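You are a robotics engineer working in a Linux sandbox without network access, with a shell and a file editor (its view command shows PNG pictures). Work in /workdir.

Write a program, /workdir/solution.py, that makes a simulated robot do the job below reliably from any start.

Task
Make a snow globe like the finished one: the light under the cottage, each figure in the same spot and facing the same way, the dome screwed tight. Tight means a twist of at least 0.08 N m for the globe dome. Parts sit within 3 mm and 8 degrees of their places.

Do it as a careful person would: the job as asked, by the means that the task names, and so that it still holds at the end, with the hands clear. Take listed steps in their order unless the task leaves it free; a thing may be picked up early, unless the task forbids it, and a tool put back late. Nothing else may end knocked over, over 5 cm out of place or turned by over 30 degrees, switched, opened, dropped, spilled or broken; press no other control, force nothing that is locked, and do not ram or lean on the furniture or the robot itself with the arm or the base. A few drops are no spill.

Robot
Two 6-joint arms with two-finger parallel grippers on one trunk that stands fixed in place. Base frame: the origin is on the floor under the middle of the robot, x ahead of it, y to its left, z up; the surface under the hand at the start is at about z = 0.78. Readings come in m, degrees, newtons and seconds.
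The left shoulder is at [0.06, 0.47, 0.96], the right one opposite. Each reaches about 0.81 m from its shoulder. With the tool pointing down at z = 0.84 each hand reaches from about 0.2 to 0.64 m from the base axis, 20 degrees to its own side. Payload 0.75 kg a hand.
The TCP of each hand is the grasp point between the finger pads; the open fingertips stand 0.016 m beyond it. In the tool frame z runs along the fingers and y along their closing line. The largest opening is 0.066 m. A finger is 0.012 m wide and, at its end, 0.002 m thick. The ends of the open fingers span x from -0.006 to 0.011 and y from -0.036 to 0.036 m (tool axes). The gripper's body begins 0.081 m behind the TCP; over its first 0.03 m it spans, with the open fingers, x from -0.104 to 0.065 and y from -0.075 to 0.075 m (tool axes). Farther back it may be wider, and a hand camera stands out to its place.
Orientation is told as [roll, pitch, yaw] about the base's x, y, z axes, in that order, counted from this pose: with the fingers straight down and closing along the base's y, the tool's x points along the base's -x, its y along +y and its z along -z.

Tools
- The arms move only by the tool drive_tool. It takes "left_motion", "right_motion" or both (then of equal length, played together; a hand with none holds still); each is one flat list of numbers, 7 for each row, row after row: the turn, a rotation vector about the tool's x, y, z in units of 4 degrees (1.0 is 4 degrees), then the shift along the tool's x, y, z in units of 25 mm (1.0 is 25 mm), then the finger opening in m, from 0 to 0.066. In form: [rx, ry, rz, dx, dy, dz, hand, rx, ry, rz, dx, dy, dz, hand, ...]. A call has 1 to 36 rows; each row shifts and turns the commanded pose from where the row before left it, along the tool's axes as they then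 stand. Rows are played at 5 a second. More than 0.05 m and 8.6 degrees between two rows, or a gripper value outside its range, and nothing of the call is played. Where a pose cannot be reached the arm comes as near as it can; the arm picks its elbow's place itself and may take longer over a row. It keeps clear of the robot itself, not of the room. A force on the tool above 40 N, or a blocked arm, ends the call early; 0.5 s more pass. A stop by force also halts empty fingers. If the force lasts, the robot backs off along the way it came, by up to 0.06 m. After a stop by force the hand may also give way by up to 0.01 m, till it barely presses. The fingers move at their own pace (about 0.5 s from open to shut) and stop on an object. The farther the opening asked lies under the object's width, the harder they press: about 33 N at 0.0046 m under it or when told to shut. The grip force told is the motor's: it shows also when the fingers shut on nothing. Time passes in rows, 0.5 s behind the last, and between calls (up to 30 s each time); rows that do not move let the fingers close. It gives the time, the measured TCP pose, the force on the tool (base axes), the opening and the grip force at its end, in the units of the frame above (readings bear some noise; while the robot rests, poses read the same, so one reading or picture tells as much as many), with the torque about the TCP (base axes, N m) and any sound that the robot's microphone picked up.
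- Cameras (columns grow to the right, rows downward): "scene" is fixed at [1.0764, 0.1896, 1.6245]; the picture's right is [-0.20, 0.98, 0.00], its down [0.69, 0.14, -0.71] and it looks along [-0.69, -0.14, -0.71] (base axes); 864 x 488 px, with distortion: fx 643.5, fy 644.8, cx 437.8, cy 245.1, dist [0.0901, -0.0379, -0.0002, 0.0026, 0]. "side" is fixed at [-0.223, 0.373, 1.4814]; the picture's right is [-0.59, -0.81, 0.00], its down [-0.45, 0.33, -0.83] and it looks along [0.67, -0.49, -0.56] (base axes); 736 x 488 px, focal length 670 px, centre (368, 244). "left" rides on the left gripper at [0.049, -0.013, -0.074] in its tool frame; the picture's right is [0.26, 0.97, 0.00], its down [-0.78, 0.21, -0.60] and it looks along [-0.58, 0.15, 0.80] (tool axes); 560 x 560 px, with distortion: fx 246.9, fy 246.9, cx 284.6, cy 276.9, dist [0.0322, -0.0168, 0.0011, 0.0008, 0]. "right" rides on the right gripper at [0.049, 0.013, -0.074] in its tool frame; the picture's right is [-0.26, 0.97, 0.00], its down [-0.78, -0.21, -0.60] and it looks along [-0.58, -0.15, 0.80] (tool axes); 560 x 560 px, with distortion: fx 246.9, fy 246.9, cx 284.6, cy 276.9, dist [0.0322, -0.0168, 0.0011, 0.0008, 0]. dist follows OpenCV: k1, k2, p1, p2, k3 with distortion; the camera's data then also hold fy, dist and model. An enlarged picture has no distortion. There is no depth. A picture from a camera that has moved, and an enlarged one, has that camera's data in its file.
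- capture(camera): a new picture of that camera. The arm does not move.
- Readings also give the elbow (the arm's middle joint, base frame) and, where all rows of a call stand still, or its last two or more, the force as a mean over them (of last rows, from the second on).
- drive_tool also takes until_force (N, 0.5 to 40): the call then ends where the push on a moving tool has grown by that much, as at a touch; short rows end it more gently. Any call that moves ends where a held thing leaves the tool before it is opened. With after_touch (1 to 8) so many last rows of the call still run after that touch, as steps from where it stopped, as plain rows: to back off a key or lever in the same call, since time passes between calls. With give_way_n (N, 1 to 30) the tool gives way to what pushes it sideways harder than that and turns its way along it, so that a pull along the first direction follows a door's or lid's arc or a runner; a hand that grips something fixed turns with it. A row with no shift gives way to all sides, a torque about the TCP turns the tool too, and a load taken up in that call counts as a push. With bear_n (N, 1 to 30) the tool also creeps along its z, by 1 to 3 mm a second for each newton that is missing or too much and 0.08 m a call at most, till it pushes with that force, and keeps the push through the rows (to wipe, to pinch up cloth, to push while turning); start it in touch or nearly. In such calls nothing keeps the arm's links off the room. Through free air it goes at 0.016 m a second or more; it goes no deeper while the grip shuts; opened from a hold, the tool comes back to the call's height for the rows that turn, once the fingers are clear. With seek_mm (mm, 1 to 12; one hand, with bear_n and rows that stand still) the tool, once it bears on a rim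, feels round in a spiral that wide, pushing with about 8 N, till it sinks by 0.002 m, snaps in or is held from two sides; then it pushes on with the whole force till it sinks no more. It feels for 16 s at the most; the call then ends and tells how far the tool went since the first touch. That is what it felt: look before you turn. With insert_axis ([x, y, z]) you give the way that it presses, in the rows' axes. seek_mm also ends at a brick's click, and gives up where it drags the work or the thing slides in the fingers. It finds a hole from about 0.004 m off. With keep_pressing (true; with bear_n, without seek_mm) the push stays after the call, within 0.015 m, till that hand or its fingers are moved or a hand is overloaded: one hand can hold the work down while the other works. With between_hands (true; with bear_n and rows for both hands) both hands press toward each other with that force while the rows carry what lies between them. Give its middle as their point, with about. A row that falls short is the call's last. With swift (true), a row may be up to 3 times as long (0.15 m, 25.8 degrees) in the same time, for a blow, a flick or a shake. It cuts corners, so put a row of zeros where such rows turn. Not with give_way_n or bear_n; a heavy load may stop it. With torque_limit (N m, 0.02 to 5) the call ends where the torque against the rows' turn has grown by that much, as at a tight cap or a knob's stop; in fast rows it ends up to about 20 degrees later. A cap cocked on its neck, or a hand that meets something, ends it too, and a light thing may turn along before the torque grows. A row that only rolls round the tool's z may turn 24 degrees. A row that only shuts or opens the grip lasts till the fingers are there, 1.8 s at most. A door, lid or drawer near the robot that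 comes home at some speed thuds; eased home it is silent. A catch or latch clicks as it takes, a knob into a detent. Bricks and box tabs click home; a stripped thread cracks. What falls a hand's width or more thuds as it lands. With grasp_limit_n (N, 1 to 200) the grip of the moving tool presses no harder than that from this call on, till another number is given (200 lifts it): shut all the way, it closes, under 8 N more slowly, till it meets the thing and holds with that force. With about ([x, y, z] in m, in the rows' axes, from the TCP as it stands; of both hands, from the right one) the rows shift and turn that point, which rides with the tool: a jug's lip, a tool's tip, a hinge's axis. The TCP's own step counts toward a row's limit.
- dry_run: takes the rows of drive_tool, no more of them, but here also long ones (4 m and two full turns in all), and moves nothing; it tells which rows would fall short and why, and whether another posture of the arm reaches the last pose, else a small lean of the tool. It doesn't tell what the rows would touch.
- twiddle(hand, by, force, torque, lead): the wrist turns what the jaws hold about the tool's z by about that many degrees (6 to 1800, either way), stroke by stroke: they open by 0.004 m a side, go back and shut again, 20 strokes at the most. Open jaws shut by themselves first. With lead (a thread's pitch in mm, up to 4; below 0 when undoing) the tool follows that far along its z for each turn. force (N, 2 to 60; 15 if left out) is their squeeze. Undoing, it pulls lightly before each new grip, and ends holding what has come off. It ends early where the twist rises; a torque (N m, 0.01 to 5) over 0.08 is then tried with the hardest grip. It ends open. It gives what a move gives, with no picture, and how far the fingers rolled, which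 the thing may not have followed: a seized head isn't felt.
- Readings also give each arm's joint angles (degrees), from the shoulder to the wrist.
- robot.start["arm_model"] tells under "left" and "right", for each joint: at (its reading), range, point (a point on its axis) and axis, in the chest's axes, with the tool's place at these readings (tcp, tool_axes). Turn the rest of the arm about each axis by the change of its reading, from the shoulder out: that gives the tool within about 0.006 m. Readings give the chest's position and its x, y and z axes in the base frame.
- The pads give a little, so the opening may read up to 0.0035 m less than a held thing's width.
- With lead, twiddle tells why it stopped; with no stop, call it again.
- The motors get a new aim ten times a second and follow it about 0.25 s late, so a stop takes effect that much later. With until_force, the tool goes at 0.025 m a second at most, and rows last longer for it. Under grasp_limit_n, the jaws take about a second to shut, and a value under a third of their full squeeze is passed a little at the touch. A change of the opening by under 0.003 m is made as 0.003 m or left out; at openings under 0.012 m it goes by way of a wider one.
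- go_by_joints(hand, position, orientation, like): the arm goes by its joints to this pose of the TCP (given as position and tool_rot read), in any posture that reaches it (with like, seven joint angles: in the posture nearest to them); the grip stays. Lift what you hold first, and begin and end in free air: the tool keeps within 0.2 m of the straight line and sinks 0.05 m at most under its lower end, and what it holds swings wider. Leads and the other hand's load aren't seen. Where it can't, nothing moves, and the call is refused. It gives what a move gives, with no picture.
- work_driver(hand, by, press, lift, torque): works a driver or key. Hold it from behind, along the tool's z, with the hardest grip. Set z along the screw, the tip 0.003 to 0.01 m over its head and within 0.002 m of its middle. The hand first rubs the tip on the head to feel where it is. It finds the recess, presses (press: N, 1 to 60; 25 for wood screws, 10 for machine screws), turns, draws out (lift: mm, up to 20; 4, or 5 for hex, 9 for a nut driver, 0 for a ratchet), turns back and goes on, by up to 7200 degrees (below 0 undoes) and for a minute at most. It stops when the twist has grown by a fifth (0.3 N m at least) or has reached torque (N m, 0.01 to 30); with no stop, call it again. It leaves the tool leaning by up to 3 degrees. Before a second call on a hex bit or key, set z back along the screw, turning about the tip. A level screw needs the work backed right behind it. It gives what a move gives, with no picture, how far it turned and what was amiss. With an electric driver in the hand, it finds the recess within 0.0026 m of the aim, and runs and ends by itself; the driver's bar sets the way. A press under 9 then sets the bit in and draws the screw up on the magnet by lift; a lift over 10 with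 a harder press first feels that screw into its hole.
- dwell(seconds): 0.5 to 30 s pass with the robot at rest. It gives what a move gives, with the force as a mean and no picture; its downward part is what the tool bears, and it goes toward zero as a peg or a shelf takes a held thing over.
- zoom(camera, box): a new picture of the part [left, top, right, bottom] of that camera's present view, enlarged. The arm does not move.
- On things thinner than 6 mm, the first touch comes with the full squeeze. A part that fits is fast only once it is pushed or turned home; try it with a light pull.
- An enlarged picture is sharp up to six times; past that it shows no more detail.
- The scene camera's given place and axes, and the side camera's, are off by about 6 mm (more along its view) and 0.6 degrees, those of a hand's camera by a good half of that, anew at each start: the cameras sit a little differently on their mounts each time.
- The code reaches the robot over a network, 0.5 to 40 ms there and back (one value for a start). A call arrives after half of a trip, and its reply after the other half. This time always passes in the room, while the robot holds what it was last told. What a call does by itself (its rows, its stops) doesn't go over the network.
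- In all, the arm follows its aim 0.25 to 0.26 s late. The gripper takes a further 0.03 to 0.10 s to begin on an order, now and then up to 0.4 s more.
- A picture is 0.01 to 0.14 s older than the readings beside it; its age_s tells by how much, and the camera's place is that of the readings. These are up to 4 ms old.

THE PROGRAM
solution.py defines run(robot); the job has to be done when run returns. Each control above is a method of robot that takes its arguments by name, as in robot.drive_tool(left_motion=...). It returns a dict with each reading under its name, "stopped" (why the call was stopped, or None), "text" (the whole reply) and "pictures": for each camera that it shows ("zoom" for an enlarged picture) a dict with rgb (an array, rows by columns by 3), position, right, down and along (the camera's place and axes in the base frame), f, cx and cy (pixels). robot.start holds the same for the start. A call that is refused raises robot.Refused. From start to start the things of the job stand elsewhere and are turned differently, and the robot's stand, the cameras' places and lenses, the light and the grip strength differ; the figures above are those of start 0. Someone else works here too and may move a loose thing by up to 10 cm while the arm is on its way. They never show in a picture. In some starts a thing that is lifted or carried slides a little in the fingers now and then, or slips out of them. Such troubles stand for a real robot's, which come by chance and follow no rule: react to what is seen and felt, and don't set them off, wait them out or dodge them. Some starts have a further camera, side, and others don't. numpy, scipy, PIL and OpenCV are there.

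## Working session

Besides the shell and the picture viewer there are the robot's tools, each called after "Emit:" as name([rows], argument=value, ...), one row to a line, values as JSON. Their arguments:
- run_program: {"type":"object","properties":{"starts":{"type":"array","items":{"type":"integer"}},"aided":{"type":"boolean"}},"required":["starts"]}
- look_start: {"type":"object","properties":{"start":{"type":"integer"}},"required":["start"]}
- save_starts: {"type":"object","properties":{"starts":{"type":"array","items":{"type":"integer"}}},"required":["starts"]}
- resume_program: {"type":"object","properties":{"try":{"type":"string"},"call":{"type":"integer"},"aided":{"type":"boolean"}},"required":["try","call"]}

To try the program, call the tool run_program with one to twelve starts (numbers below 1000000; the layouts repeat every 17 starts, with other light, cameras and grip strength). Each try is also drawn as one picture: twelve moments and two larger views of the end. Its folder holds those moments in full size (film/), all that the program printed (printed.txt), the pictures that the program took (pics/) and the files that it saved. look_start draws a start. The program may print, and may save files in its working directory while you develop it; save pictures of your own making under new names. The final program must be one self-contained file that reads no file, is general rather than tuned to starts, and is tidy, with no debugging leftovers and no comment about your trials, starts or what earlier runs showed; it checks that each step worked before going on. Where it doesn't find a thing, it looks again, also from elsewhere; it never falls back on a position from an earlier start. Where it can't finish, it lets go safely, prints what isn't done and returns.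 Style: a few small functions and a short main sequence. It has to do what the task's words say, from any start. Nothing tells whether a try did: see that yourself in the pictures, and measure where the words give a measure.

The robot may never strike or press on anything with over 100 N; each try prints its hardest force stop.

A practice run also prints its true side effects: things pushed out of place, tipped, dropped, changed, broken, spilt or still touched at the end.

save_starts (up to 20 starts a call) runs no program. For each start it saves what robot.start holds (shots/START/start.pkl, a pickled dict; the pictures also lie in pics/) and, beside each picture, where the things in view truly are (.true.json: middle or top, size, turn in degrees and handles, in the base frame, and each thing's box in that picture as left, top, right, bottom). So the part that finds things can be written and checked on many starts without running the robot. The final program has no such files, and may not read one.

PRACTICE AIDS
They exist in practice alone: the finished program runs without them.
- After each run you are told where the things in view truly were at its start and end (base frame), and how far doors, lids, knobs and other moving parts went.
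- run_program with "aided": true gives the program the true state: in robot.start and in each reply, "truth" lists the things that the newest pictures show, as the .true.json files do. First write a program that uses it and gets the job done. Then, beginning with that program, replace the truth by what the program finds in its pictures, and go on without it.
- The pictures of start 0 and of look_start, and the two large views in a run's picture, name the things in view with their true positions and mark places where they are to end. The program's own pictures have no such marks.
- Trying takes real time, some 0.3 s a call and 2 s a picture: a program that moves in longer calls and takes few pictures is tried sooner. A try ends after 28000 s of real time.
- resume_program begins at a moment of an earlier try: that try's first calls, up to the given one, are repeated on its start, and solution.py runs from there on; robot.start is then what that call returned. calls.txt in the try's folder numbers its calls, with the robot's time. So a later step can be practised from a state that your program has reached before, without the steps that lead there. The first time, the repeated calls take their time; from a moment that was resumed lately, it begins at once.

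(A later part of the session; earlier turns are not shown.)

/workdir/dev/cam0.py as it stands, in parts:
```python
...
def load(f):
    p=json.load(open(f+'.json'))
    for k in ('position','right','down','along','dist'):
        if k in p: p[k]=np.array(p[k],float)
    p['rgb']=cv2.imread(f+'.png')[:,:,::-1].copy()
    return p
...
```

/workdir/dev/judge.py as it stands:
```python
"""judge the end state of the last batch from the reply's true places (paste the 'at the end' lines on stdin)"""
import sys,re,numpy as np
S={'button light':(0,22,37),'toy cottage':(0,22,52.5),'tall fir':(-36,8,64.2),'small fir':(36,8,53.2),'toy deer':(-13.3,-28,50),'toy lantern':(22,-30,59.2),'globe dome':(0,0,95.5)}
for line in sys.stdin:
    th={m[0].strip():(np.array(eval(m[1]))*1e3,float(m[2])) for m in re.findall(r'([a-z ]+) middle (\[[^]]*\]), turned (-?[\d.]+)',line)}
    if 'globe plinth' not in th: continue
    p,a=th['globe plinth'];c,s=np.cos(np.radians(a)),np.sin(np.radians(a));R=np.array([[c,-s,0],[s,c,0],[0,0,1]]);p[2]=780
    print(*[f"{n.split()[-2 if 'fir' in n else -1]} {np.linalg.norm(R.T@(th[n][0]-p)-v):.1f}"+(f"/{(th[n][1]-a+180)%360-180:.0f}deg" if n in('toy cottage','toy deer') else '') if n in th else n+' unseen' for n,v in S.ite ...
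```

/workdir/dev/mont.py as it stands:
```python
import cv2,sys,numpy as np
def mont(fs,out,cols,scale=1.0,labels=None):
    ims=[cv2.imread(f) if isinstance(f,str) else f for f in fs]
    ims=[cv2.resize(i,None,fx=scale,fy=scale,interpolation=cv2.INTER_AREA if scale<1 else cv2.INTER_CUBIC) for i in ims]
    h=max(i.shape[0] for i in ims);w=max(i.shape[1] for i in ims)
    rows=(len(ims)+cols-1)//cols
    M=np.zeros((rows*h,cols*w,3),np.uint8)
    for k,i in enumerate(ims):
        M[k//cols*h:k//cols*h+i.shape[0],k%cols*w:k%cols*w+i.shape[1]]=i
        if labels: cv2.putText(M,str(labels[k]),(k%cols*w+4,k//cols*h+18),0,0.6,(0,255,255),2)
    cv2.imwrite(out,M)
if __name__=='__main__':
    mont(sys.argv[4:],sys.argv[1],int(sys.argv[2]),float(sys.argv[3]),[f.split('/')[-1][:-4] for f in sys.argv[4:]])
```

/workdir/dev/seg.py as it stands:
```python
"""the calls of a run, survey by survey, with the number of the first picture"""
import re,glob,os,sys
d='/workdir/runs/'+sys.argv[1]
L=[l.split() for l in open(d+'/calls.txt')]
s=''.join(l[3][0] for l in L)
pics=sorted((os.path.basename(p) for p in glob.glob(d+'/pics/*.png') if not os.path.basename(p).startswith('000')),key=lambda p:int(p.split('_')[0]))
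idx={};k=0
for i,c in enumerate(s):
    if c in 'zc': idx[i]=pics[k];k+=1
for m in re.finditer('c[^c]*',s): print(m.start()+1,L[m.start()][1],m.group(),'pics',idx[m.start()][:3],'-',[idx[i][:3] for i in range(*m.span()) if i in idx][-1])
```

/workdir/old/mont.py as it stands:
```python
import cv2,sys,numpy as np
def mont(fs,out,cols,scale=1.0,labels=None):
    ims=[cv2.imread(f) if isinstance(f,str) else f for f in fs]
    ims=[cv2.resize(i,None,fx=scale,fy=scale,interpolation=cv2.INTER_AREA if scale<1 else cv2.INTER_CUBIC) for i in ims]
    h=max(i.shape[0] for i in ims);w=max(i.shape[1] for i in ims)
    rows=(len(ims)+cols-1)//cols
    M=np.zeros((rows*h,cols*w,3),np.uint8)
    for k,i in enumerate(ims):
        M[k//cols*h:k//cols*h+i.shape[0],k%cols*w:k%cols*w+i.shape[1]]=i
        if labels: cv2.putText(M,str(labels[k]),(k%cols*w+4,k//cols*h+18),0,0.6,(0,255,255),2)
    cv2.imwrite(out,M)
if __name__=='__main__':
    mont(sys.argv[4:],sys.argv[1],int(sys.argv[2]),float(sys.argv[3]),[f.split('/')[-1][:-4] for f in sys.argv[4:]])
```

View /workdir/runs/115_start364/film.png

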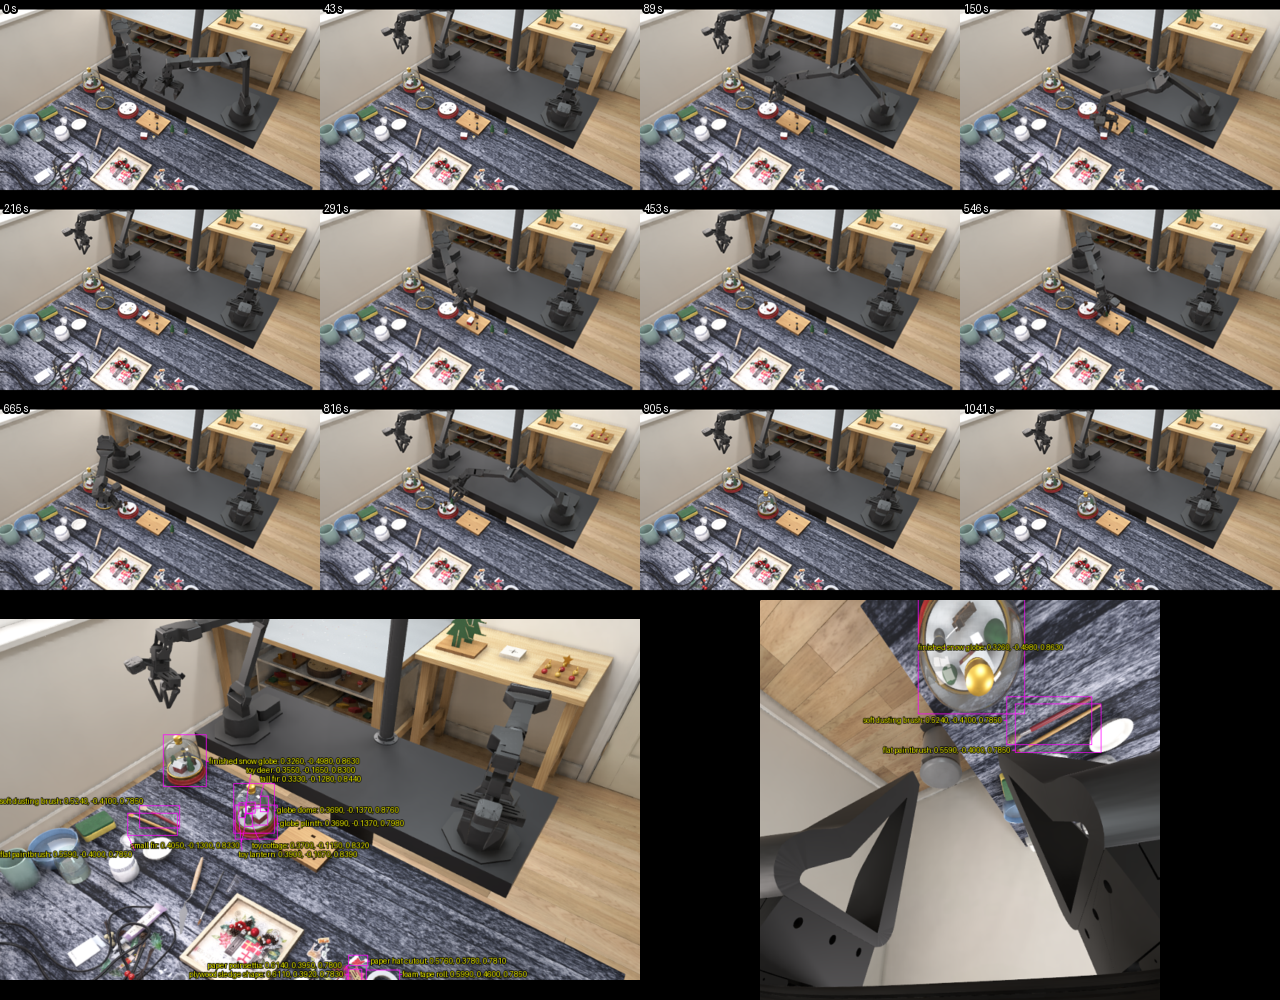

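```bash
cd /workdir && sed -n 1100,1544p solution.py
```

```text
    shape, grain, T = bench.shapes[name], KINDS[name].grain, bench.things[name]
    view = arm.look(place(T, shape.corners), reach + 4 * MM)
    others, fits = arm.screens() + bench.screens(name, T, view.eye), []
    for nudge in nudges:
        poses = [spun(name, nudged(T, nudge), a) for a in ((0, -4, 4, -8, 8) if reach > 10 * MM else [0])]
        colours, found = match(view, shape, poses, grid(reach, min(grain, reach / 4)), grain, others)
        fits.append((*refine(view, shape, found, spread, 1.4 * grain, others), colours))
    found, share, colours = max(fits, key=lambda fit: support(view, shape, fit[0], others))
    through_glass = name == "plinth" and (arm.load == "dome" or bench.covered())
    if not seen(share, through_glass) or (name != "plinth" and share + colours < 0.5):     # a table's grain has edges too
        if reach < 20 * MM and name in ("plinth", "board", "dome"):
            return sight(bench, arm, name, 20 * MM, spread)
        bench.lose(name, "is not where it was")
    if arm.load:
        check_hold(arm, (shape, found))
    camera, found = inv(arm.tool) @ view.frame, faced(name, view, found)
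    if name in ("plinth", "board") and share > 0.45 and arm.load != "dome":     # the dome may tip the plinth
        found = arm.calibrate(found)
    slip = (T - found)[:3, 3] * [1, 1, 0]
    if norm(slip) < 15 * MM or not arm.ready:
        arm.shoulder += slip
        found = pose(slip) @ found
    bench.things[name] = found
    view.frame = arm.tool @ camera
    if T[:3, 0] @ found[:3, 0] < 0:
        raise Trouble(f"the {name} faces the other way")
    return view


def likeliest(view, shape, expected, starts, spread, others, pivot=None):
    """The best of the fits from these poses, with a liking for those that lie near the expected one."""
    fits = [refine(view, shape, T, spread, 1.5 * MM, others, pivot) for T in starts]
    moved = lambda T: norm(place(T, shape.corners) - place(expected, shape.corners), axis=1).max()
    return max(fits, key=lambda fit: support(view, shape, fit[0], others) * max(1 - 30 * moved(fit[0]), 0.85))


def check_hold(arm, *nearby):
    """Fit the held part anew, in the tool's frame, as it may have slid or turned between the pads."""
    shape, T, pad, spread = SHAPES[arm.load], arm.held, pose(np.array([3, 0, 11]) * MM), (2, 2, 2, 3, 3, 3)
    view = arm.look(place(arm.tool @ T, shape.corners), 14 * MM)
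    others = [(fingers(arm.gap), pose())] + [(other, inv(arm.tool) @ U) for other, U in nearby]
    view.frame = inv(arm.tool) @ view.frame
    if arm.load == "deer" and arm.gap < 12 * MM:        # its flat sides lie against the pads
        T, spread = nudged(T, np.r_[0, 0, 0, np.cross(T[:3, 1], Y) / T[1, 1]]), (2, 2, 2, 0.05, 3, 0.05)
    swung = lambda swings: np.array([pad @ turn(swing, 1) @ inv(pad) @ T for swing in swings])
    slid = [match(view, shape, poses, grid(10 * MM, MM, X, Z), MM, others)[1]
            for poses in np.split(swung(box([0], range(-16, 17, 4), [0])), 3)]
    ray = unit(place(T, shape.middle) - view.eye)
    starts = [pose(d * MM * ray) @ U for U in (T, *slid) for d in (0, -3, 3)]
    if arm.load == "dome":                              # a slight swing takes its ring a long way
        starts += list(swung(grid(3.6, 1.2)))
    found, share = likeliest(view, shape, T, starts, spread, others, pad[:3, 3])
    if share < 0.15:
        raise Trouble(f"the {arm.load} is not seen between the fingers")
    arm.held = found


def check_seat(bench, arm, name):
    """See whether a part sits in its place; if so, count it in."""
    expected = lambda: raised(bench.seat(name), THREAD * (name == "dome"))
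    bench.things[name] = expected()
    view, seat = sight(bench, arm, "plinth", 6 * MM), expected()
    others = arm.screens() + [(bench.shapes["plinth"], bench.things["plinth"])]
    starts = [raised(seat, height * MM) for height in (0, 2, 4, 8)]
    T, share = likeliest(view, SHAPES[name], seat, starts, (0.5, 0.5, 0.5, 0.7, 0.7, 2), others)
    bench.things[name] = faced(name, view, T)
    off = inv(seat) @ bench.things[name]
    straight = angle(off[:3, 2], Z) < 5 and (name in ROUND or angle(off[:3, 0], X) < 6)
    if share < 0.22:
        del bench.things[name]
    elif straight and max(norm(off[:2, 3]), off[2, 3]) < 2.4 * MM:
        bench.count(bench.done + [name])
    return name in bench.done


def dome_is_on(bench, move):
    """Whether the dome lies on its thread already, where it cannot be lifted without the plinth."""
    if norm((move.start - bench.seat("dome"))[:2, 3]) > 15 * MM:
        return False
    move.arm.opening = WIDEST
    travel(move.arm, bench.room(), raised(move.start @ move.grasp, 30 * MM))
    sight(bench, move.arm, "plinth", 25 * MM)
    return check_seat(bench, move.arm, "dome")


def prepare(bench, arm):
    """Calibrate an arm's camera and joints afresh over a big, flat thing: the nearer one, unless that has misled it before."""
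    names = ["board", "plinth"] if arm.side == "left" or "dome" in bench.done else ["plinth", "board"]
    name = min((name for name in names if name in bench.things), key=lambda name: len(bench.doubted[name]) // 2)
    arm.forget()
    centre = place(bench.things[name], SHAPES[name].middle)
    tools = np.array([tool_pose(centre, heading(centre - arm.shoulder), lean) @ pose([0.01, 0, -distance])
                      for distance in (0.15, 0.18, 0.22) for lean in range(12, 50, 4)])
    cost = strain(arm, bench.room(), tools, WIDEST, [0]) + 0.1 * np.arange(len(tools))
    travel(arm, bench.room(), tools[cost.argmin()])
    arm.find_fingers()
    slants = box([0], [0], (-0.008, 0.008))[:, None] @ np.eye(3, 6) + grid(0.06, 0.06) @ np.eye(3, 6, 3)
    sight(bench, arm, name, 50 * MM, (15, 15, 15, 5, 5, 5), slants.reshape(-1, 6))
    sight(bench, arm, name, 8 * MM, (5, 5, 5, 2, 2, 4))
    arm.ready = True


def inspect(bench):
    """See that the seated figures are still in their places. One that two cameras miss there counts as loose again."""
    arm, missed = bench.arms[1], astray(bench, bench.look) if bench.figures() else set()
    if missed:
        prepare(bench, arm)
        missed &= astray(bench, arm.look, arm.screens())
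    if missed:
        bench.count([step for step in bench.done if step not in missed])
        raise Trouble("out of place again: " + ", ".join(sorted(missed)))


# ---------------------------------------------------------------- moving parts

SQUEEZE = 30


def hover(bench, arm, T):
    travel(arm, bench.room(), raised(T, RISE + 20 * MM * (arm.load == "dome")))


def find_window(bench, move):
    """Look at the cottage from one side after another until a long wall shows which way it faces."""
    for yaw in (0, 55, -55, 90, -90):
        tool = spun("cottage", bench.things["cottage"], yaw) @ move.grasp
        if np.isfinite(strain(move.arm, bench.room(), tool[None], WIDEST, [1])[0]):
            hover(bench, move.arm, tool)
            view = sight(bench, move.arm, "cottage", 22 * MM)
            if facing(view, bench.things["cottage"]) is not None:
                return


def pick(bench, name, move):
    """Take a part with the planned grasp and lift it."""
    arm = move.arm
    target = lambda height: raised(bench.things[name], height) @ move.grasp
    bench.things[name], spread = move.start, (5, 5, 5, 4, 4, 4) if askew(name, move.start) else LEVEL
    arm.opening = min(move.width + 30 * MM, WIDEST)
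    if name == "cottage":
        find_window(bench, move)
    hover(bench, arm, target(0))
    sight(bench, arm, name, 22 * MM, spread)
    arm.opening = move.width + PLAY
    arm.glide(target(RISE))
    arm.alight(target(15 * MM), 2 * MM, tries=2)
    sight(bench, arm, name, 4 * MM, spread)
    arm.alight(target(0), MM, tries=4, hop=5 * MM)
    arm.grip(0, grasp_limit_n=SQUEEZE)
    T = bench.things.pop(name)
    if not -5 * MM < arm.gap - move.width < 3 * MM:
        raise Trouble(f"the fingers did not close on the {name}")
    arm.load, arm.held = name, inv(arm.tool) @ T
    arm.glide(raised(arm.tool, 14 * MM), pace=0.08)
    arm.glide(raised(arm.tool, RISE - 14 * MM), pace=0.3)


def let_go(arm, by=PLAY + MM):
    """Open the fingers a little and lift them clear. Gives the rest of the way straight up."""
    arm.relax()
    arm.load = None
    arm.grip(arm.gap + by)
    way = [raised(arm.tool, height) for height in (20 * MM, RISE)]
    arm.glide(way[0], pace=0.2)
    return way


def set_down(bench, arm, goal):
    """Stand or lay the held part on the table. If it tilts as it lands, it is lifted and brought down more lightly."""
    target, lowest = lambda height: raised(goal, height) @ inv(arm.held), -5 * MM
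    hover(bench, arm, target(0))
    for _ in range(4):
        arm.alight(target(14 * MM), 2 * MM, tries=2)
        check_hold(arm)
        arm.alight(target(6 * MM), 2 * MM, tries=1)
        arm.glide(target(lowest), pace=0.05)
        check_hold(arm)
        landed = arm.tool @ arm.held
        if angle(landed[:3, 2], Z) < 3 or arm.load in RIMS or goal[2, 2] < 0.9:
            break
        lowest = (lowest + 2 * (landed - goal)[2, 3]) / 3
    bench.things[arm.load] = goal
    arm.glide(*let_go(arm))


def peck(bench, arm, target):
    """Bring the held part down on its place, again and again until it goes in."""
    rim, floor = RIMS.get(arm.load, 9.5) * MM, THREAD * (arm.load == "dome")
    trial, home = (rim - 3 * MM, floor - 2.5 * MM) if floor else (rim - 7 * MM, -5 * MM)    # the heights that it is pushed toward
    off = lambda held=None: (arm.tool @ (arm.held if held is None else held) - bench.seat(arm.load))[:3, 3]
    drift, room, upright = np.zeros(3), bench.room(), arm.held[:3, 2]
    for count in range(14):
        unpushed = arm.held
        if room.clearance(*arm_balls(arm, target(0)[None], arm.gap), 0)[0] < -6 or angle(unpushed[:3, 2], upright) > 20:
            raise Trouble(f"the {arm.load} has turned too far between the fingers")
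        aside = turn(Z, 137 * count)[:3, 0] * max(count - 3, 0) ** 0.5 * 0.5 * MM
        arm.alight(pose(aside - drift) @ target(rim + 3 * MM), 0.8 * MM, tries=8, hop=4 * MM)
        arm.glide(raised(arm.tool, trial - off()[2]), pace=0.08)
        sight(bench, arm, "plinth", 4 * MM)
        if count > 2 and off()[2] > rim + 2.5 * MM + floor:
            raise Trouble(f"something keeps the {arm.load} above its place")
        drift[:2] += 0.25 * (off() - aside)[:2].clip(-2 * MM, 2 * MM)
        if norm(off()[:2]) < 1.5 * MM or off()[2] < rim - 2 * MM:
            arm.glide(raised(arm.tool, home - off()[2]), pace=0.08)
            sight(bench, arm, "plinth", 4 * MM)
            deep_enough = floor + (rim - floor) * min(0.5 + 0.1 * count, 0.75)
            if max(off()[2], off(unpushed)[2]) < deep_enough and norm(off()[:2]) < 3 * MM + floor:
                return
        arm.alight(raised(arm.tool, rim + 6 * MM - off()[2]), 2 * MM, tries=1)
        sight(bench, arm, "plinth", 4 * MM)
    raise Trouble(f"the {arm.load} does not go into its place")


def straighten(bench, arm):
    """Bring the dome's knob over the plinth's middle: let go while cocked, the dome may snap upright and upset the figures."""
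    for _ in range(4):
        seat = bench.seat("dome")
        aside = seat[:3, :2] @ place(inv(seat) @ arm.tool @ arm.held, 130 * MM * Z)[:2]
        if norm(aside) < 2.5 * MM:
            return
        arm.nudge(-unit(aside) * min(norm(aside), 4 * MM) - 0.5 * MM * Z)
        sight(bench, arm, "plinth", 4 * MM)


def insert(bench, arm, goal):
    """Put the held part into its place on the plinth."""
    name, spin = arm.load, inv(bench.seat(arm.load)) @ goal
    target = lambda height: raised(bench.seat(name), height) @ spin @ inv(arm.held)
    hover(bench, arm, target(0))
    sight(bench, arm, "plinth", 25 * MM)
    for height in (90, 45, RIMS.get(name, 9.5) + 6)[name != "dome":]:
        arm.alight(target(height * MM), 1.5 * MM, tries=2)
        sight(bench, arm, "plinth", 4 * MM)
    peck(bench, arm, target)
    if name == "dome":
        straighten(bench, arm)
    way = let_go(arm, 5 * MM) if name == "light" else let_go(arm)       # opened wider, the tips would jam in the cottage's recess
    arm.grip(arm.opening + 20 * MM * (name in RIMS))
    if not check_seat(bench, arm, name):
        raise Trouble(f"the {name} does not sit in its place")
    arm.glide(*way)


def recover(bench, arm):
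    """After trouble, get the hand clear, with what it holds if that is still there."""
    if arm.load is None or arm.gap < 3 * MM or "left the tool" in (arm.reply["stopped"] or ""):
        arm.load = None
        arm.grip(arm.opening or arm.gap + PLAY)
    arm.glide(raised(arm.tool, np.clip(TABLE + 0.26 - arm.tool[2, 3], 0, RISE)), pace=0.3)


def shoves(bench, name, other):
    """Ways to push a big thing a little off a part that lies against it: the cost, the arm, the tool's first pose and its shift."""
    outline = lambda name: place(bench.things[name], SHAPES[name].corners)
    sides = np.insert(ConvexHull(outline(other)[:, :2]).equations, 2, 0, axis=1)
    gap, room = depth(sides, outline(name)).min(), bench.room()
    for offset in grid(70 * MM, 4 * MM) if -5 * MM < gap < PLAY else ():
        spot = np.r_[outline(name).mean(0)[:2], TABLE + 6 * MM] + offset
        way = -sides[(sides @ np.r_[spot, 1]).argmax(), :3]
        strayed = norm((bench.things[other] - bench.homes[other])[:3, 3] + 20 * MM * way)
        if 9 * MM < depth(sides, spot) < 13 * MM and strayed < 35 * MM:
            tools = np.array([tool_pose(spot, yaw, lean) @ pose(np.array([-4.5, 0, -16]) * MM)
                              for yaw in range(0, 360, 15) for lean in (0, 15, 30)])
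            for arm in bench.arms:
                cost = strain(arm, room, tools, 0) + (norm(offset) + 3 * gap) / (10 * MM)
                if np.isfinite(cost).any():
                    yield cost.min(), arm, other, tools[cost.argmin()], 27 * MM * way


def make_room(bench, name):
    """A part cannot be grasped: look for it again, and the next time push the board or the plinth off it with the shut fingers."""
    suspected = [other for other in ("board", "plinth") if other in bench.things and (bench.doubted[name] or name in bench.missed)]
    options = [option for other in suspected for option in shoves(bench, name, other)]
    if not options:
        bench.lose(name, "cannot be brought to its place by either hand")
    _, arm, other, tool, shift = min(options, key=first)
    if not arm.ready:
        prepare(bench, arm)
    try:
        arm.opening = MM
        hover(bench, arm, tool)
        sight(bench, arm, name, 22 * MM)
        arm.alight(raised(tool, 30 * MM), 2 * MM, tries=2)
        arm.alight(tool, 2 * MM, tries=2)
        arm.glide(pose(shift) @ tool, pose(shift / 2) @ tool, pace=0.05)
    finally:
        recover(bench, arm)
    bench.park()
    bench.doubted[name].clear()
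    bench.missed.add(name)
    del bench.things[other], bench.things[name]


# ---------------------------------------------------------------- screwing the dome

TWIST_STEP, PRESS = 12, 16 * MM      # degrees between two readings of the twist; how far below the dome the hand aims


def stroke(bench):
    """The arm, the grasp on the dome's knob and the range of yaws that give the longest turn."""
    room, foot, options = bench.room("dome"), bench.things["dome"][:3, 3], []
    for arm, lean in itertools.product(bench.arms, (0, 4, 8, 12, 18, 24, 32)):
        grasp = grasp_pose(0, 127, 0, lean, across=0)
        yaws = heading(foot - arm.shoulder) + np.arange(150, -151, -TWIST_STEP)
        tools = np.array([pose(foot) @ turn(Z, yaw) @ grasp for yaw in yaws])
        yaws = yaws[np.isfinite(strain(arm, room, tools, 42 * MM, (0, 0.2)))]
        yaws = max(np.split(yaws, np.flatnonzero(np.diff(yaws) < -1.5 * TWIST_STEP) + 1), key=len)
        if len(yaws) > 3:
            options.append((min(len(yaws), 12) - lean / 2 + len(yaws) / 100, arm, grasp, yaws))
    if not options:
        raise Trouble("neither hand can turn the dome")
    return max(options, key=first)[1:]


def twist(arm, poses, twists):
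    """Turn the dome through the poses, pressing on it so that the plinth stays put.
    Ends early, with True, where the twist has risen well beyond the thread's friction."""
    arm.grip(0, grasp_limit_n=SQUEEZE)
    if abs(arm.gap - 25 * MM) > 4 * MM:
        raise Trouble("the fingers did not close on the dome's knob")
    path = inverse(arm.shoulder, poses)[0]
    path += arm.press(PRESS) - path[0]
    for step in zip(path, path[1:]):
        arm.follow(step)
        twists.append(-arm.tool[:3, 2] @ arm.reply[arm.side + "_torque"] / -arm.tool[2, 2])
        rise = np.array(twists[-4:]) - max(np.median([0.07] * 9 + twists), 0.07)
        if rise[-1] > 0.24 or (len(rise) == 4 and rise.min() > 0.1):
            return True
    return False


def screw(bench):
    """Turn the dome in strokes until two in a row find it tight, and see that it has gone all the way down."""
    arm, grasp, yaws = stroke(bench)
    if not arm.ready:
        prepare(bench, arm)
    target = lambda yaw, above=0: pose(bench.things["dome"][:3, 3] + above * Z) @ turn(Z, yaw) @ grasp
    twists, tight = [], 0
    try:
        arm.opening = 50 * MM
        travel(arm, bench.room(), target(yaws[0], 30 * MM))
        sight(bench, arm, "dome", 25 * MM)
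        while tight < 2 and len(twists) * TWIST_STEP < 900:
            arm.alight(target(yaws[0]), 1.2 * MM, tries=3)
            sight(bench, arm, "dome", 5 * MM)
            arm.alight(target(yaws[0]), 1.2 * MM, tries=2)
            poses = np.array([target(yaw, PITCH * (yaw - yaws[0]) / 360) for yaw in yaws])
            tight = tight + 1 if twist(arm, poses, twists) else 0
            arm.relax()
            arm.grip(50 * MM)
            here = heading((arm.tool @ inv(grasp) @ turn(Z, -yaws.mean()))[:, 0]) + yaws.mean()
            arm.glide(*[target(yaw, 2 * MM) for yaw in yaws[::-1] if yaw > here - TWIST_STEP], pace=1)
            sight(bench, arm, "dome", 12 * MM)
    finally:
        recover(bench, arm)
    if tight < 2 or (bench.things["dome"] - bench.seat("dome"))[2, 3] > 4 * MM:
        raise Trouble("the dome is not screwed down tight")
    bench.done.append("screwing")


# ---------------------------------------------------------------- the job

STEPS = ["light", "cottage", "deer", "small fir", "lantern", "tall fir", "dome", "screwing"]


def bring(bench, name):
    """Pick a part up and take it to its place, or one step nearer to it. An arm that is not ready is only calibrated."""
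    move = plan(bench.arms, bench.room(name), name, bench.things[name], bench.seat(name), bench.failed[name])
    if move is None:
        return make_room(bench, name)
    spin = inv(bench.seat(name)) @ move.goal
    try:
        if not move.arm.ready:
            prepare(bench, move.arm)
        elif name != "dome" or not dome_is_on(bench, move):
            pick(bench, name, move)
            if move.final:
                insert(bench, move.arm, bench.seat(name) @ spin)
            else:
                set_down(bench, move.arm, move.goal)
    except Trouble:
        bench.failed[name].append(move)
        move.arm.ready = False
        recover(bench, move.arm)
        raise


def unload(bench, arm, retry):
    """Get rid of a part that is still held after trouble: into its place if that is to be tried again, else onto the table."""
    room = bench.room()
    seat = easiest(arm, room, [bench.seat(arm.load)]) if retry and "plinth" in bench.things else None
    spot = easiest(arm, room, relays(room, arm.load)) if seat is None else None
    try:
        if seat is not None:
            insert(bench, arm, seat)
        elif spot is not None:
            set_down(bench, arm, spot)
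    except Trouble:
        recover(bench, arm)
        raise


def advance(bench, step, attempt):
    """Look how things stand, and do what comes next for this step."""
    survey(bench)
    holder = next((arm for arm in bench.arms if arm.load), None)
    name = "dome" if step == "screwing" else step
    if holder:
        unload(bench, holder, attempt % 3 > 0)
    elif name not in bench.things or "plinth" not in bench.things:
        raise Trouble(f"the {name} or the plinth is nowhere to be seen")
    elif step == "screwing":
        screw(bench)
    else:
        inspect(bench)
        bring(bench, name)


def finish(bench):
    """Put down what is still held, take the hands away, and look whether the figures stand as they should."""
    for arm in bench.arms:
        if arm.load:
            unload(bench, arm, False)
    survey(bench)
    bench.park()
    if "plinth" in bench.things and bench.figures():
        missed = astray(bench, bench.look)
        bench.count([step for step in bench.done if step not in missed])


def run(robot):
    bench, attempts = Bench(robot), collections.Counter()
    to_do = lambda: [step for step in STEPS if step not in bench.done]
    while to_do() and attempts[to_do()[0]] < 28:
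        step = to_do()[0]
        try:
            advance(bench, step, attempts[step])
        except Trouble as trouble:
            print("Trying again:", trouble)
        attempts[step] += 1
    try:
        finish(bench)
    except Trouble as trouble:
        print(trouble)
    print("Not done: " + ", ".join(to_do()) if to_do() else "The snow globe is finished.")
```

Emit:
run_program(starts=[361,363,370,372])

```text
start 361: the program ran to its end; ended at 673 s after 427 calls; force stops 0; side effects: none; picture: runs/116_start361/film.png
truly, at the start (base frame, m): globe plinth middle [0.38, -0.177, 0.798], turned -93.0 degrees; button light middle [0.461, -0.064, 0.792], turned 62.0 degrees; toy cottage middle [0.368, 0.146, 0.8], turned -46.0 degrees; tall fir middle [0.502, -0.263, 0.818], turned -57.0 degrees; small fir middle [0.513, -0.187, 0.807], turned 140.0 degrees; toy deer middle [0.332, 0.012, 0.81], turned -89.0 degrees; toy lantern middle [0.401, 0.069, 0.819], turned -89.0 degrees; globe dome middle [0.334, -0.36, 0.85], turned 131.0 degrees; figure board middle [0.367, 0.013, 0.788], turned -89.0 degrees; fox card middle [0.579, 0.227, 0.781], turned -48.0 degrees; clear wrapper middle [0.587, -0.078, 0.785], its own corners [[0.553, -0.074, 0.78], [0.561, -0.098, 0.78], [0.62, -0.075, 0.78], [0.615, -0.061, 0.781]], 72% lying open; frosted paper sprig middle [0.604, 0.251, 0.78], turned 45.0 degrees; paper deer cutout middle [0.627, 0.232, 0.781], turned 23.0 degrees; paste spatula middle [0.676, -0.156, 0.787], turned -147.0 degrees; small sorting dish middle [0.625, -0.34, 0.793], turned -90.0 degrees; finished snow globe middle [0.395, -0.548, 0.863], turned -75.0 degrees
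truly, at the end (base frame, m): globe plinth middle [0.382, -0.176, 0.798], turned -93.0 degrees; button light middle [0.404, -0.177, 0.817], turned 25.0 degrees; toy cottage middle [0.404, -0.177, 0.832], turned -93.0 degrees; tall fir middle [0.392, -0.14, 0.844], turned 98.0 degrees; small fir middle [0.388, -0.212, 0.833], turned 121.0 degrees; toy deer middle [0.355, -0.161, 0.83], turned -94.0 degrees; toy lantern middle [0.351, -0.196, 0.839], turned -121.0 degrees; globe dome middle [0.382, -0.176, 0.876], turned 72.0 degrees; finished snow globe middle [0.395, -0.548, 0.863], turned -75.0 degrees; soft dusting brush middle [0.524, -0.46, 0.785], turned -87.0 degrees; flat paintbrush middle [0.559, -0.45, 0.785], turned -82.0 degrees; greeting card middle [0.58, 0.58, 0.78], turned -84.0 degrees; foam tape roll middle [0.599, 0.41, 0.785], turned -90.0 degrees; paper hat cutout middle [0.576, 0.328, 0.781], turned 101.0 degrees; sponge middle [0.67, -0.57, 0.796]
The snow globe is finished.

start 363: the program ran to its end; ended at 829 s after 459 calls; force stops 0; side effects: none; picture: runs/116_start363/film.png
truly, at the start (base frame, m): globe plinth middle [0.4, -0.074, 0.798], turned 89.0 degrees; button light middle [0.287, -0.053, 0.792], turned 14.0 degrees; toy cottage middle [0.235, 0.101, 0.8], turned -37.0 degrees; tall fir middle [0.509, -0.009, 0.818], turned 168.0 degrees; small fir middle [0.548, 0.124, 0.807], turned 142.0 degrees; toy deer middle [0.301, 0.1, 0.81], turned -92.0 degrees; toy lantern middle [0.373, 0.153, 0.819], turned -92.0 degrees; globe dome middle [0.369, -0.263, 0.85], turned 134.0 degrees; figure board middle [0.336, 0.1, 0.788], turned -92.0 degrees; clear wrapper middle [0.587, 0.022, 0.785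], its own corners [[0.553, 0.026, 0.78], [0.561, 0.001, 0.78], [0.62, 0.025, 0.78], [0.615, 0.039, 0.781]], 72% lying open; fox card middle [0.579, 0.327, 0.781], turned -48.0 degrees; finished snow globe middle [0.375, -0.444, 0.863], turned -77.0 degrees
truly, at the end (base frame, m): globe plinth middle [0.4, -0.075, 0.798], turned 88.0 degrees; button light middle [0.379, -0.075, 0.817], turned 43.0 degrees; toy cottage middle [0.379, -0.074, 0.832], turned 88.0 degrees; tall fir middle [0.391, -0.111, 0.844], turned -84.0 degrees; small fir middle [0.394, -0.039, 0.833], turned 132.0 degrees; toy deer middle [0.428, -0.089, 0.83], turned 88.0 degrees; toy lantern middle [0.431, -0.054, 0.839], turned -108.0 degrees; globe dome middle [0.4, -0.075, 0.876], turned 66.0 degrees; finished snow globe middle [0.375, -0.444, 0.863], turned -77.0 degrees; soft dusting brush middle [0.524, -0.36, 0.785], turned -87.0 degrees; paper hat cutout middle [0.576, 0.428, 0.781], turned 101.0 degrees; foam tape roll middle [0.599, 0.509, 0.785], turned -90.0 degrees; flat paintbrush middle [0.559, -0.35, 0.785], turned -82.0 degrees; plywood sledge shape middle [0.611, 0.442, 0.783], turned 70.0 degrees; paper poinsettia middle [0.614, 0.445, 0.78], turned 63.0 degrees; greeting card middle [0.58, 0.68, 0.78], turned -84.0 degrees
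The snow globe is finished.

start 370: the program ran to its end; ended at 924 s after 571 calls; force stops 0; side effects: none; picture: runs/116_start370/film.png
truly, at the start (base frame, m): globe plinth middle [0.426, -0.14, 0.798], turned -96.0 degrees; button light middle [0.461, 0.07, 0.792], turned 81.0 degrees; toy cottage middle [0.326, 0.154, 0.816], turned -50.0 degrees; tall fir middle [0.297, -0.098, 0.818], turned 131.0 degrees; small fir middle [0.499, 0.086, 0.807], turned -79.0 degrees; toy deer middle [0.3, 0.071, 0.81], turned -91.0 degrees; toy lantern middle [0.372, 0.125, 0.819], turned -91.0 degrees; globe dome middle [0.352, -0.317, 0.85], turned 123.0 degrees; figure board middle [0.335, 0.071, 0.788], turned -91.0 degrees; clear wrapper middle [0.587, -0.028, 0.785], its own corners [[0.553, -0.024, 0.78], [0.561, -0.048, 0.78], [0.62, -0.025, 0.78], [0.615, -0.011, 0.781]], 72% lying open; paste spatula middle [0.676, -0.106, 0.787], turned -147.0 degrees; fine paintbrush middle [0.65, -0.05, 0.783], turned 23.0 degrees; fox card middle [0.579, 0.277, 0.781], turned -48.0 degrees; small sorting dish middle [0.625, -0.29, 0.793], turned -90.0 degrees; soft dusting brush middle [0.524, -0.41, 0.785], turned -87.0 degrees; frosted paper sprig middle [0.604, 0.301, 0.78], turned 45.0 degrees
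truly, at the end (base frame, m): globe plinth middle [0.441, -0.165, 0.798], turned -126.0 degrees; button light middle [0.459, -0.178, 0.817], turned 9.0 degrees; toy cottage middle [0.459, -0.178, 0.832], turned -126.0 degrees; tall fir middle [0.469, -0.141, 0.844], turned 35.0 degrees; small fir middle [0.427, -0.199, 0.833], turned -68.0 degrees; toy deer middle [0.426, -0.138, 0.83], turned -126.0 degrees; toy lantern middle [0.404, -0.166, 0.839], turned -118.0 degrees; globe dome middle [0.441, -0.165, 0.876], turned 32.0 degrees; finished snow globe middle [0.367, -0.493, 0.863], turned -85.0 degrees; soft dusting brush middle [0.524, -0.41, 0.785], turned -87.0 degrees; flat paintbrush middle [0.559, -0.4, 0.785], turned -82.0 degrees; foam tape roll middle [0.599, 0.46, 0.785], turned -90.0 degrees; greeting card middle [0.58, 0.63, 0.78], turned -84.0 degrees; paper hat cutout middle [0.576, 0.378, 0.781], turned 101.0 degrees; plywood sledge shape middle [0.611, 0.392, 0.783], turned 70.0 degrees; paper poinsettia middle [0.614, 0.395, 0.78], turned 63.0 degrees
The snow globe is finished.

start 372: the program ran to its end; ended at 1019 s after 633 calls; force stops 0; side effects: none; picture: runs/116_start372/film.png
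truly, at the start (base frame, m): globe plinth middle [0.383, -0.142, 0.798], turned -91.0 degrees; button light middle [0.261, 0.12, 0.792], turned 39.0 degrees; toy cottage middle [0.313, 0.229, 0.795], turned 1.0 degrees; tall fir middle [0.463, 0.027, 0.818], turned -100.0 degrees; small fir middle [0.27, -0.05, 0.807], turned 103.0 degrees; toy deer middle [0.319, 0.07, 0.81], turned -92.0 degrees; toy lantern middle [0.391, 0.123, 0.819], turned -92.0 degrees; globe dome middle [0.368, -0.324, 0.85], turned 132.0 degrees; figure board middle [0.354, 0.069, 0.788], turned -92.0 degrees; clear wrapper middle [0.587, -0.028, 0.785], its own corners [[0.553, -0.024, 0.78], [0.561, -0.049, 0.78], [0.62, -0.025, 0.78], [0.615, -0.011, 0.781]], 72% lying open; fox card middle [0.579, 0.277, 0.781], turned -48.0 degrees; frosted paper sprig middle [0.604, 0.301, 0.78], turned 45.0 degrees; paper deer cutout middle [0.627, 0.282, 0.781], turned 23.0 degrees; paper leaf middle [0.636, 0.285, 0.78], turned 85.0 degrees; fine paintbrush middle [0.65, -0.05, 0.783], turned 23.0 degrees; paper hat cutout middle [0.576, 0.378, 0.781], turned 101.0 degrees
truly, at the end (base frame, m): globe plinth middle [0.384, -0.137, 0.798], turned -93.0 degrees; button light middle [0.406, -0.138, 0.817], turned -52.0 degrees; toy cottage middle [0.406, -0.139, 0.832], turned -93.0 degrees; tall fir middle [0.394, -0.102, 0.844], turned 166.0 degrees; small fir middle [0.39, -0.173, 0.833], turned 124.0 degrees; toy deer middle [0.357, -0.123, 0.83], turned -92.0 degrees; toy lantern middle [0.353, -0.157, 0.839], turned -38.0 degrees; globe dome middle [0.384, -0.137, 0.876], turned 73.0 degrees; finished snow globe middle [0.38, -0.497, 0.863], turned -87.0 degrees; soft dusting brush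 middle [0.524, -0.41, 0.785], turned -87.0 degrees; flat paintbrush middle [0.559, -0.4, 0.785], turned -82.0 degrees; greeting card middle [0.58, 0.63, 0.78], turned -84.0 degrees; paper hat cutout middle [0.576, 0.378, 0.781], turned 101.0 degrees; plywood sledge shape middle [0.611, 0.392, 0.783], turned 70.0 degrees; paper poinsettia middle [0.614, 0.395, 0.78], turned 63.0 degrees; paper poinsettia middle [0.631, 0.411, 0.781], turned -15.0 degrees
The snow globe is finished.
```

```bash
cd /workdir && python3 dev/judge.py <<'E'
truly, at the end (base frame, m): globe plinth middle [0.382, -0.176, 0.798], turned -93.0 degrees; button light middle [0.404, -0.177, 0.817], turned 25.0 degrees; toy cottage middle [0.404, -0.177, 0.832], turned -93.0 degrees; tall fir middle [0.392, -0.14, 0.844], turned 98.0 degrees; small fir middle [0.388, -0.212, 0.833], turned 121.0 degrees; toy deer middle [0.355, -0.161, 0.83], turned -94.0 degrees; toy lantern middle [0.351, -0.196, 0.839], turned -121.0 degrees; globe dome middle [0.382, -0.176, 0.876], turned 72.0 degrees
truly, at the end (base frame, m): globe plinth middle [0.4, -0.075, 0.798], turned 88.0 degrees; button light middle [0.379, -0.075, 0.817], turned 43.0 degrees; toy cottage middle [0.379, -0.074, 0.832], turned 88.0 degrees; tall fir middle [0.391, -0.111, 0.844], turned -84.0 degrees; small fir middle [0.394, -0.039, 0.833], turned 132.0 degrees; toy deer middle [0.428, -0.089, 0.83], turned 88.0 degrees; toy lantern middle [0.431, -0.054, 0.839], turned -108.0 degrees; globe dome middle [0.4, -0.075, 0.876], turned 66.0 degrees
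truly, at the end (base frame, m): globe plinth middle [0.441, -0.165, 0.798], turned -126.0 degrees; button light middle [0.459, -0.178, 0.817], turned 9.0 degrees; toy cottage middle [0.459, -0.178, 0.832], turned -126.0 degrees; tall fir middle [0.469, -0.141, 0.844], turned 35.0 degrees; small fir middle [0.427, -0.199, 0.833], turned -68.0 degrees; toy deer middle [0.426, -0.138, 0.83], turned -126.0 degrees; toy lantern middle [0.404, -0.166, 0.839], turned -118.0 degrees; globe dome middle [0.441, -0.165, 0.876], turned 32.0 degrees
truly, at the end (base frame, m): globe plinth middle [0.384, -0.137, 0.798], turned -93.0 degrees; button light middle [0.406, -0.138, 0.817], turned -52.0 degrees; toy cottage middle [0.406, -0.139, 0.832], turned -93.0 degrees; tall fir middle [0.394, -0.102, 0.844], turned 166.0 degrees; small fir middle [0.39, -0.173, 0.833], turned 124.0 degrees; toy deer middle [0.357, -0.123, 0.83], turned -92.0 degrees; toy lantern middle [0.353, -0.157, 0.839], turned -38.0 degrees; globe dome middle [0.384, -0.137, 0.876], turned 73.0 degrees
E
python3 dev/seg.py 116_start370 | cut -c1-220; ls runs/116_start370/pics | grep scene.png | tr '\n' ' '
```

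```text
light 0.2 | cottage 0.5/0deg | tall 0.5 | small 0.4 | deer 0.4/-1deg | lantern 0.5 | dome 0.5
light 1.3 | cottage 1.1/0deg | tall 0.4 | small 0.8 | deer 0.6/0deg | lantern 0.3 | dome 0.5
light 0.2 | cottage 0.5/0deg | tall 0.6 | small 0.7 | deer 0.3/0deg | lantern 0.9 | dome 0.5
light 0.2 | cottage 1.0/0deg | tall 0.6 | small 0.4 | deer 0.8/1deg | lantern 0.5 | dome 0.5
3 9.2 czzzzzzzzzzzzzzzzzzzzddzdzdzzzd pics 004 - 038
34 45.2 czzzzzzzzzzzzdzdddzddddddddzzddzzdzzddddzzdzzdzzdddzzdzzdzzdddzzdzzddddzdd pics 041 - 126
108 157.1 czzzzzzzzzzzzzddzdzdzdddzddddddddzzdzzdzzdddzzdzzddddzdd pics 130 - 189
164 252.1 czzzzzzzzzzzzzdzdddzddddddzzdzzdzzdddddddzzdzzddddzdd pics 193 - 247
217 333.3 czzzzzzzzzddzdzdzzzd pics 250 - 268
237 356.5 czzzzzzzzzdzdddzdddddddzddzddddd pics 271 - 299
269 416.3 czdzdddzddddddzzddzzdzzddzzdzzddddzdd pics 305 - 341
306 479.8 czdzdddzddddddddddzddzddddd pics 344 - 366
333 540.2 czzzzzzzzzzzzdzdddzdddddzzddzzdzzddddzzdzzddddzdd pics 373 - 421
382 611.1 czdzddzdddddzzdzzdzzdddddzzdzzddddzdd pics 424 - 459
419 674.9 czdzdddzdddddzzdzzddzzdzzddddzzdzzdzzddddzdd pics 462 - 505
463 767.1 cdzddzddddddddddddddddddddddddddddddddzdzddddddddddddddddddddddddddddddddzddzdddddddzdzddddddddzddd pics 508 - 606
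562 923.2 czzzzzzzzz pics 610 - 619
000_scene.png 004_scene.png 041_scene.png 130_scene.png 193_scene.png 250_scene.png 271_scene.png 305_scene.png 344_scene.png 373_scene.png 424_scene.png 462_scene.png 508_scene.png 610_scene.png 
```

View /workdir/runs/116_start370/film.png

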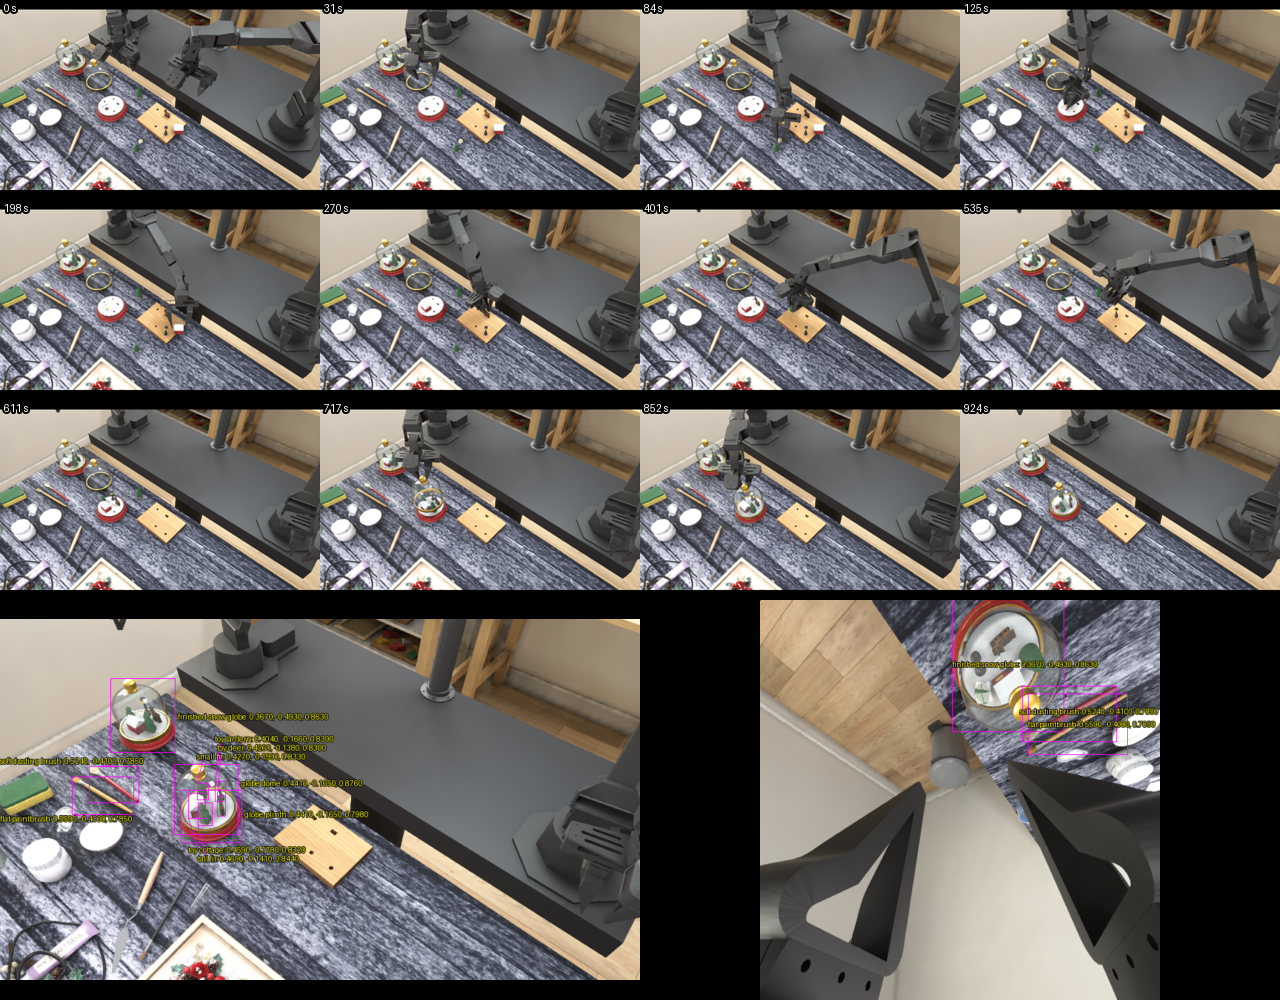

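```bash
cd /workdir && P=runs/116_start370/pics && ls $P | grep png | awk -F_ '$1>=455' | tr '\n' ' '; python3 - <<'E'
from PIL import Image, ImageDraw
import glob
P='runs/116_start370/pics/'
names=['004','130','193','250','344','424','462','508','610']
im0=Image.open(P+'462_scene.png'); print(im0.size)
import json,numpy as np
c=json.load(open(P+'462_scene.json')); print(c)
p=np.array([0.43,-0.15,0.82])-c['position']
u=c['cx']+c['f']*(p@c['right'])/(p@c['along']); v=c['cy']+c['f']*(p@c['down'])/(p@c['along'])
out=Image.new('RGB',(5*360,2*360))
for i,n in enumerate(names):
    t=Image.open(P+n+'_scene.png').convert('RGB').crop((int(u-75),int(v-85),int(u+75),int(v+65))).resize((360,360),Image.LANCZOS)
    d=ImageDraw.Draw(t); d.text((4,4),n,fill='yellow'); d.line((180,0,180,360),fill='cyan'); d.line((0,204,360,204),fill='cyan')
    out.paste(t,(i%5*360,i//5*360))
out.save('dev/m2.png')
E
python3 dev/mont.py dev/m1.png 5 0.6 $(ls $P/*_zoom.png | awk -F/ '{split($NF,a,"_"); if (a[1]>=500 && a[1]<=609) print}'); ls dev | tr '\n' ' '
```

```text
459_zoom.png 462_scene.png 463_zoom.png 465_zoom.png 469_zoom.png 475_zoom.png 476_zoom.png 478_zoom.png 479_zoom.png 483_zoom.png 484_zoom.png 486_zoom.png 487_zoom.png 492_zoom.png 493_zoom.png 495_zoom.png 496_zoom.png 498_zoom.png 499_zoom.png 505_zoom.png 508_scene.png 510_zoom.png 513_zoom.png 547_zoom.png 549_zoom.png 583_zoom.png 586_zoom.png 594_zoom.png 597_zoom.png 606_zoom.png 610_scene.png 611_zoom.png 612_zoom.png 613_zoom.png 614_zoom.png 615_zoom.png 616_zoom.png 617_zoom.png 618_zoom.png 619_zoom.png (864, 488)
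{'position': [0.7751, 0.4468, 1.6381], 'right': [-0.6532, 0.7572, 0.0], 'down': [0.5823, 0.5023, -0.6392], 'along': [-0.484, -0.4175, -0.7691], 'f': 643.5, 'cx': 437.8, 'cy': 245.1, 'fy': 644.8, 'dist': [0.0901, -0.0379, -0.0002, 0.0026, 0], 'model': 'radial', 'age_s': 0.032}
__pycache__ brief.sh build.py cam0.py cast.pkl cock.py col.pkl collect.py core.py core_106.py core_110.py core_old.py data.py domes.sh dv.py ed.py emu.py ex.py fresh34.py full.py harness.py hd.py judge.py kin.pkl lagx.py lanx.py last.sh lib0.py m1.png m2.jpg m2.png m3.png mont.py pecks.sh peek.py plot.py probe.py res.sh scenes.py seg.py shapes0.py sol_048.py sol_055.py sol_068.py sol_073.py sol_080.py sol_084.py sol_087.py sol_089.py sol_096.py sol_103.py sol_107.py sol_110.py sol_113.py sol_114.py sol_aided.py sv.py t1.py t10.py t11.py t12.py t13.py t14.py t15.py t16.py t17.py t18.py t19.py t2.py t20.py t21.py t22.py t23.py t24.py t25.py t25b.py t26.py t27.py t28.py t29.py t3.py t30.py t31.py t31b.py t31c.py t32.py t32b.py t33.py t34.py t35.py t36.py t37.py t38.py t39.py t4.py t40.py t41.py t42.py t43.py t44.py t45.py t46.py t47.py t48.py t49.py t5.py t50.py t51.py t52.py t53.py t54.py t55.py t6.py t60.py t61.py t62.py t63.pkl t63.py t64.npy t64.py t65.py t66.py t67.py t68.py t69.py t7.py t70.py t71.py t8.py t9.py trip.pkl truth.txt undo.py v.png x1.py x2.py 
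```

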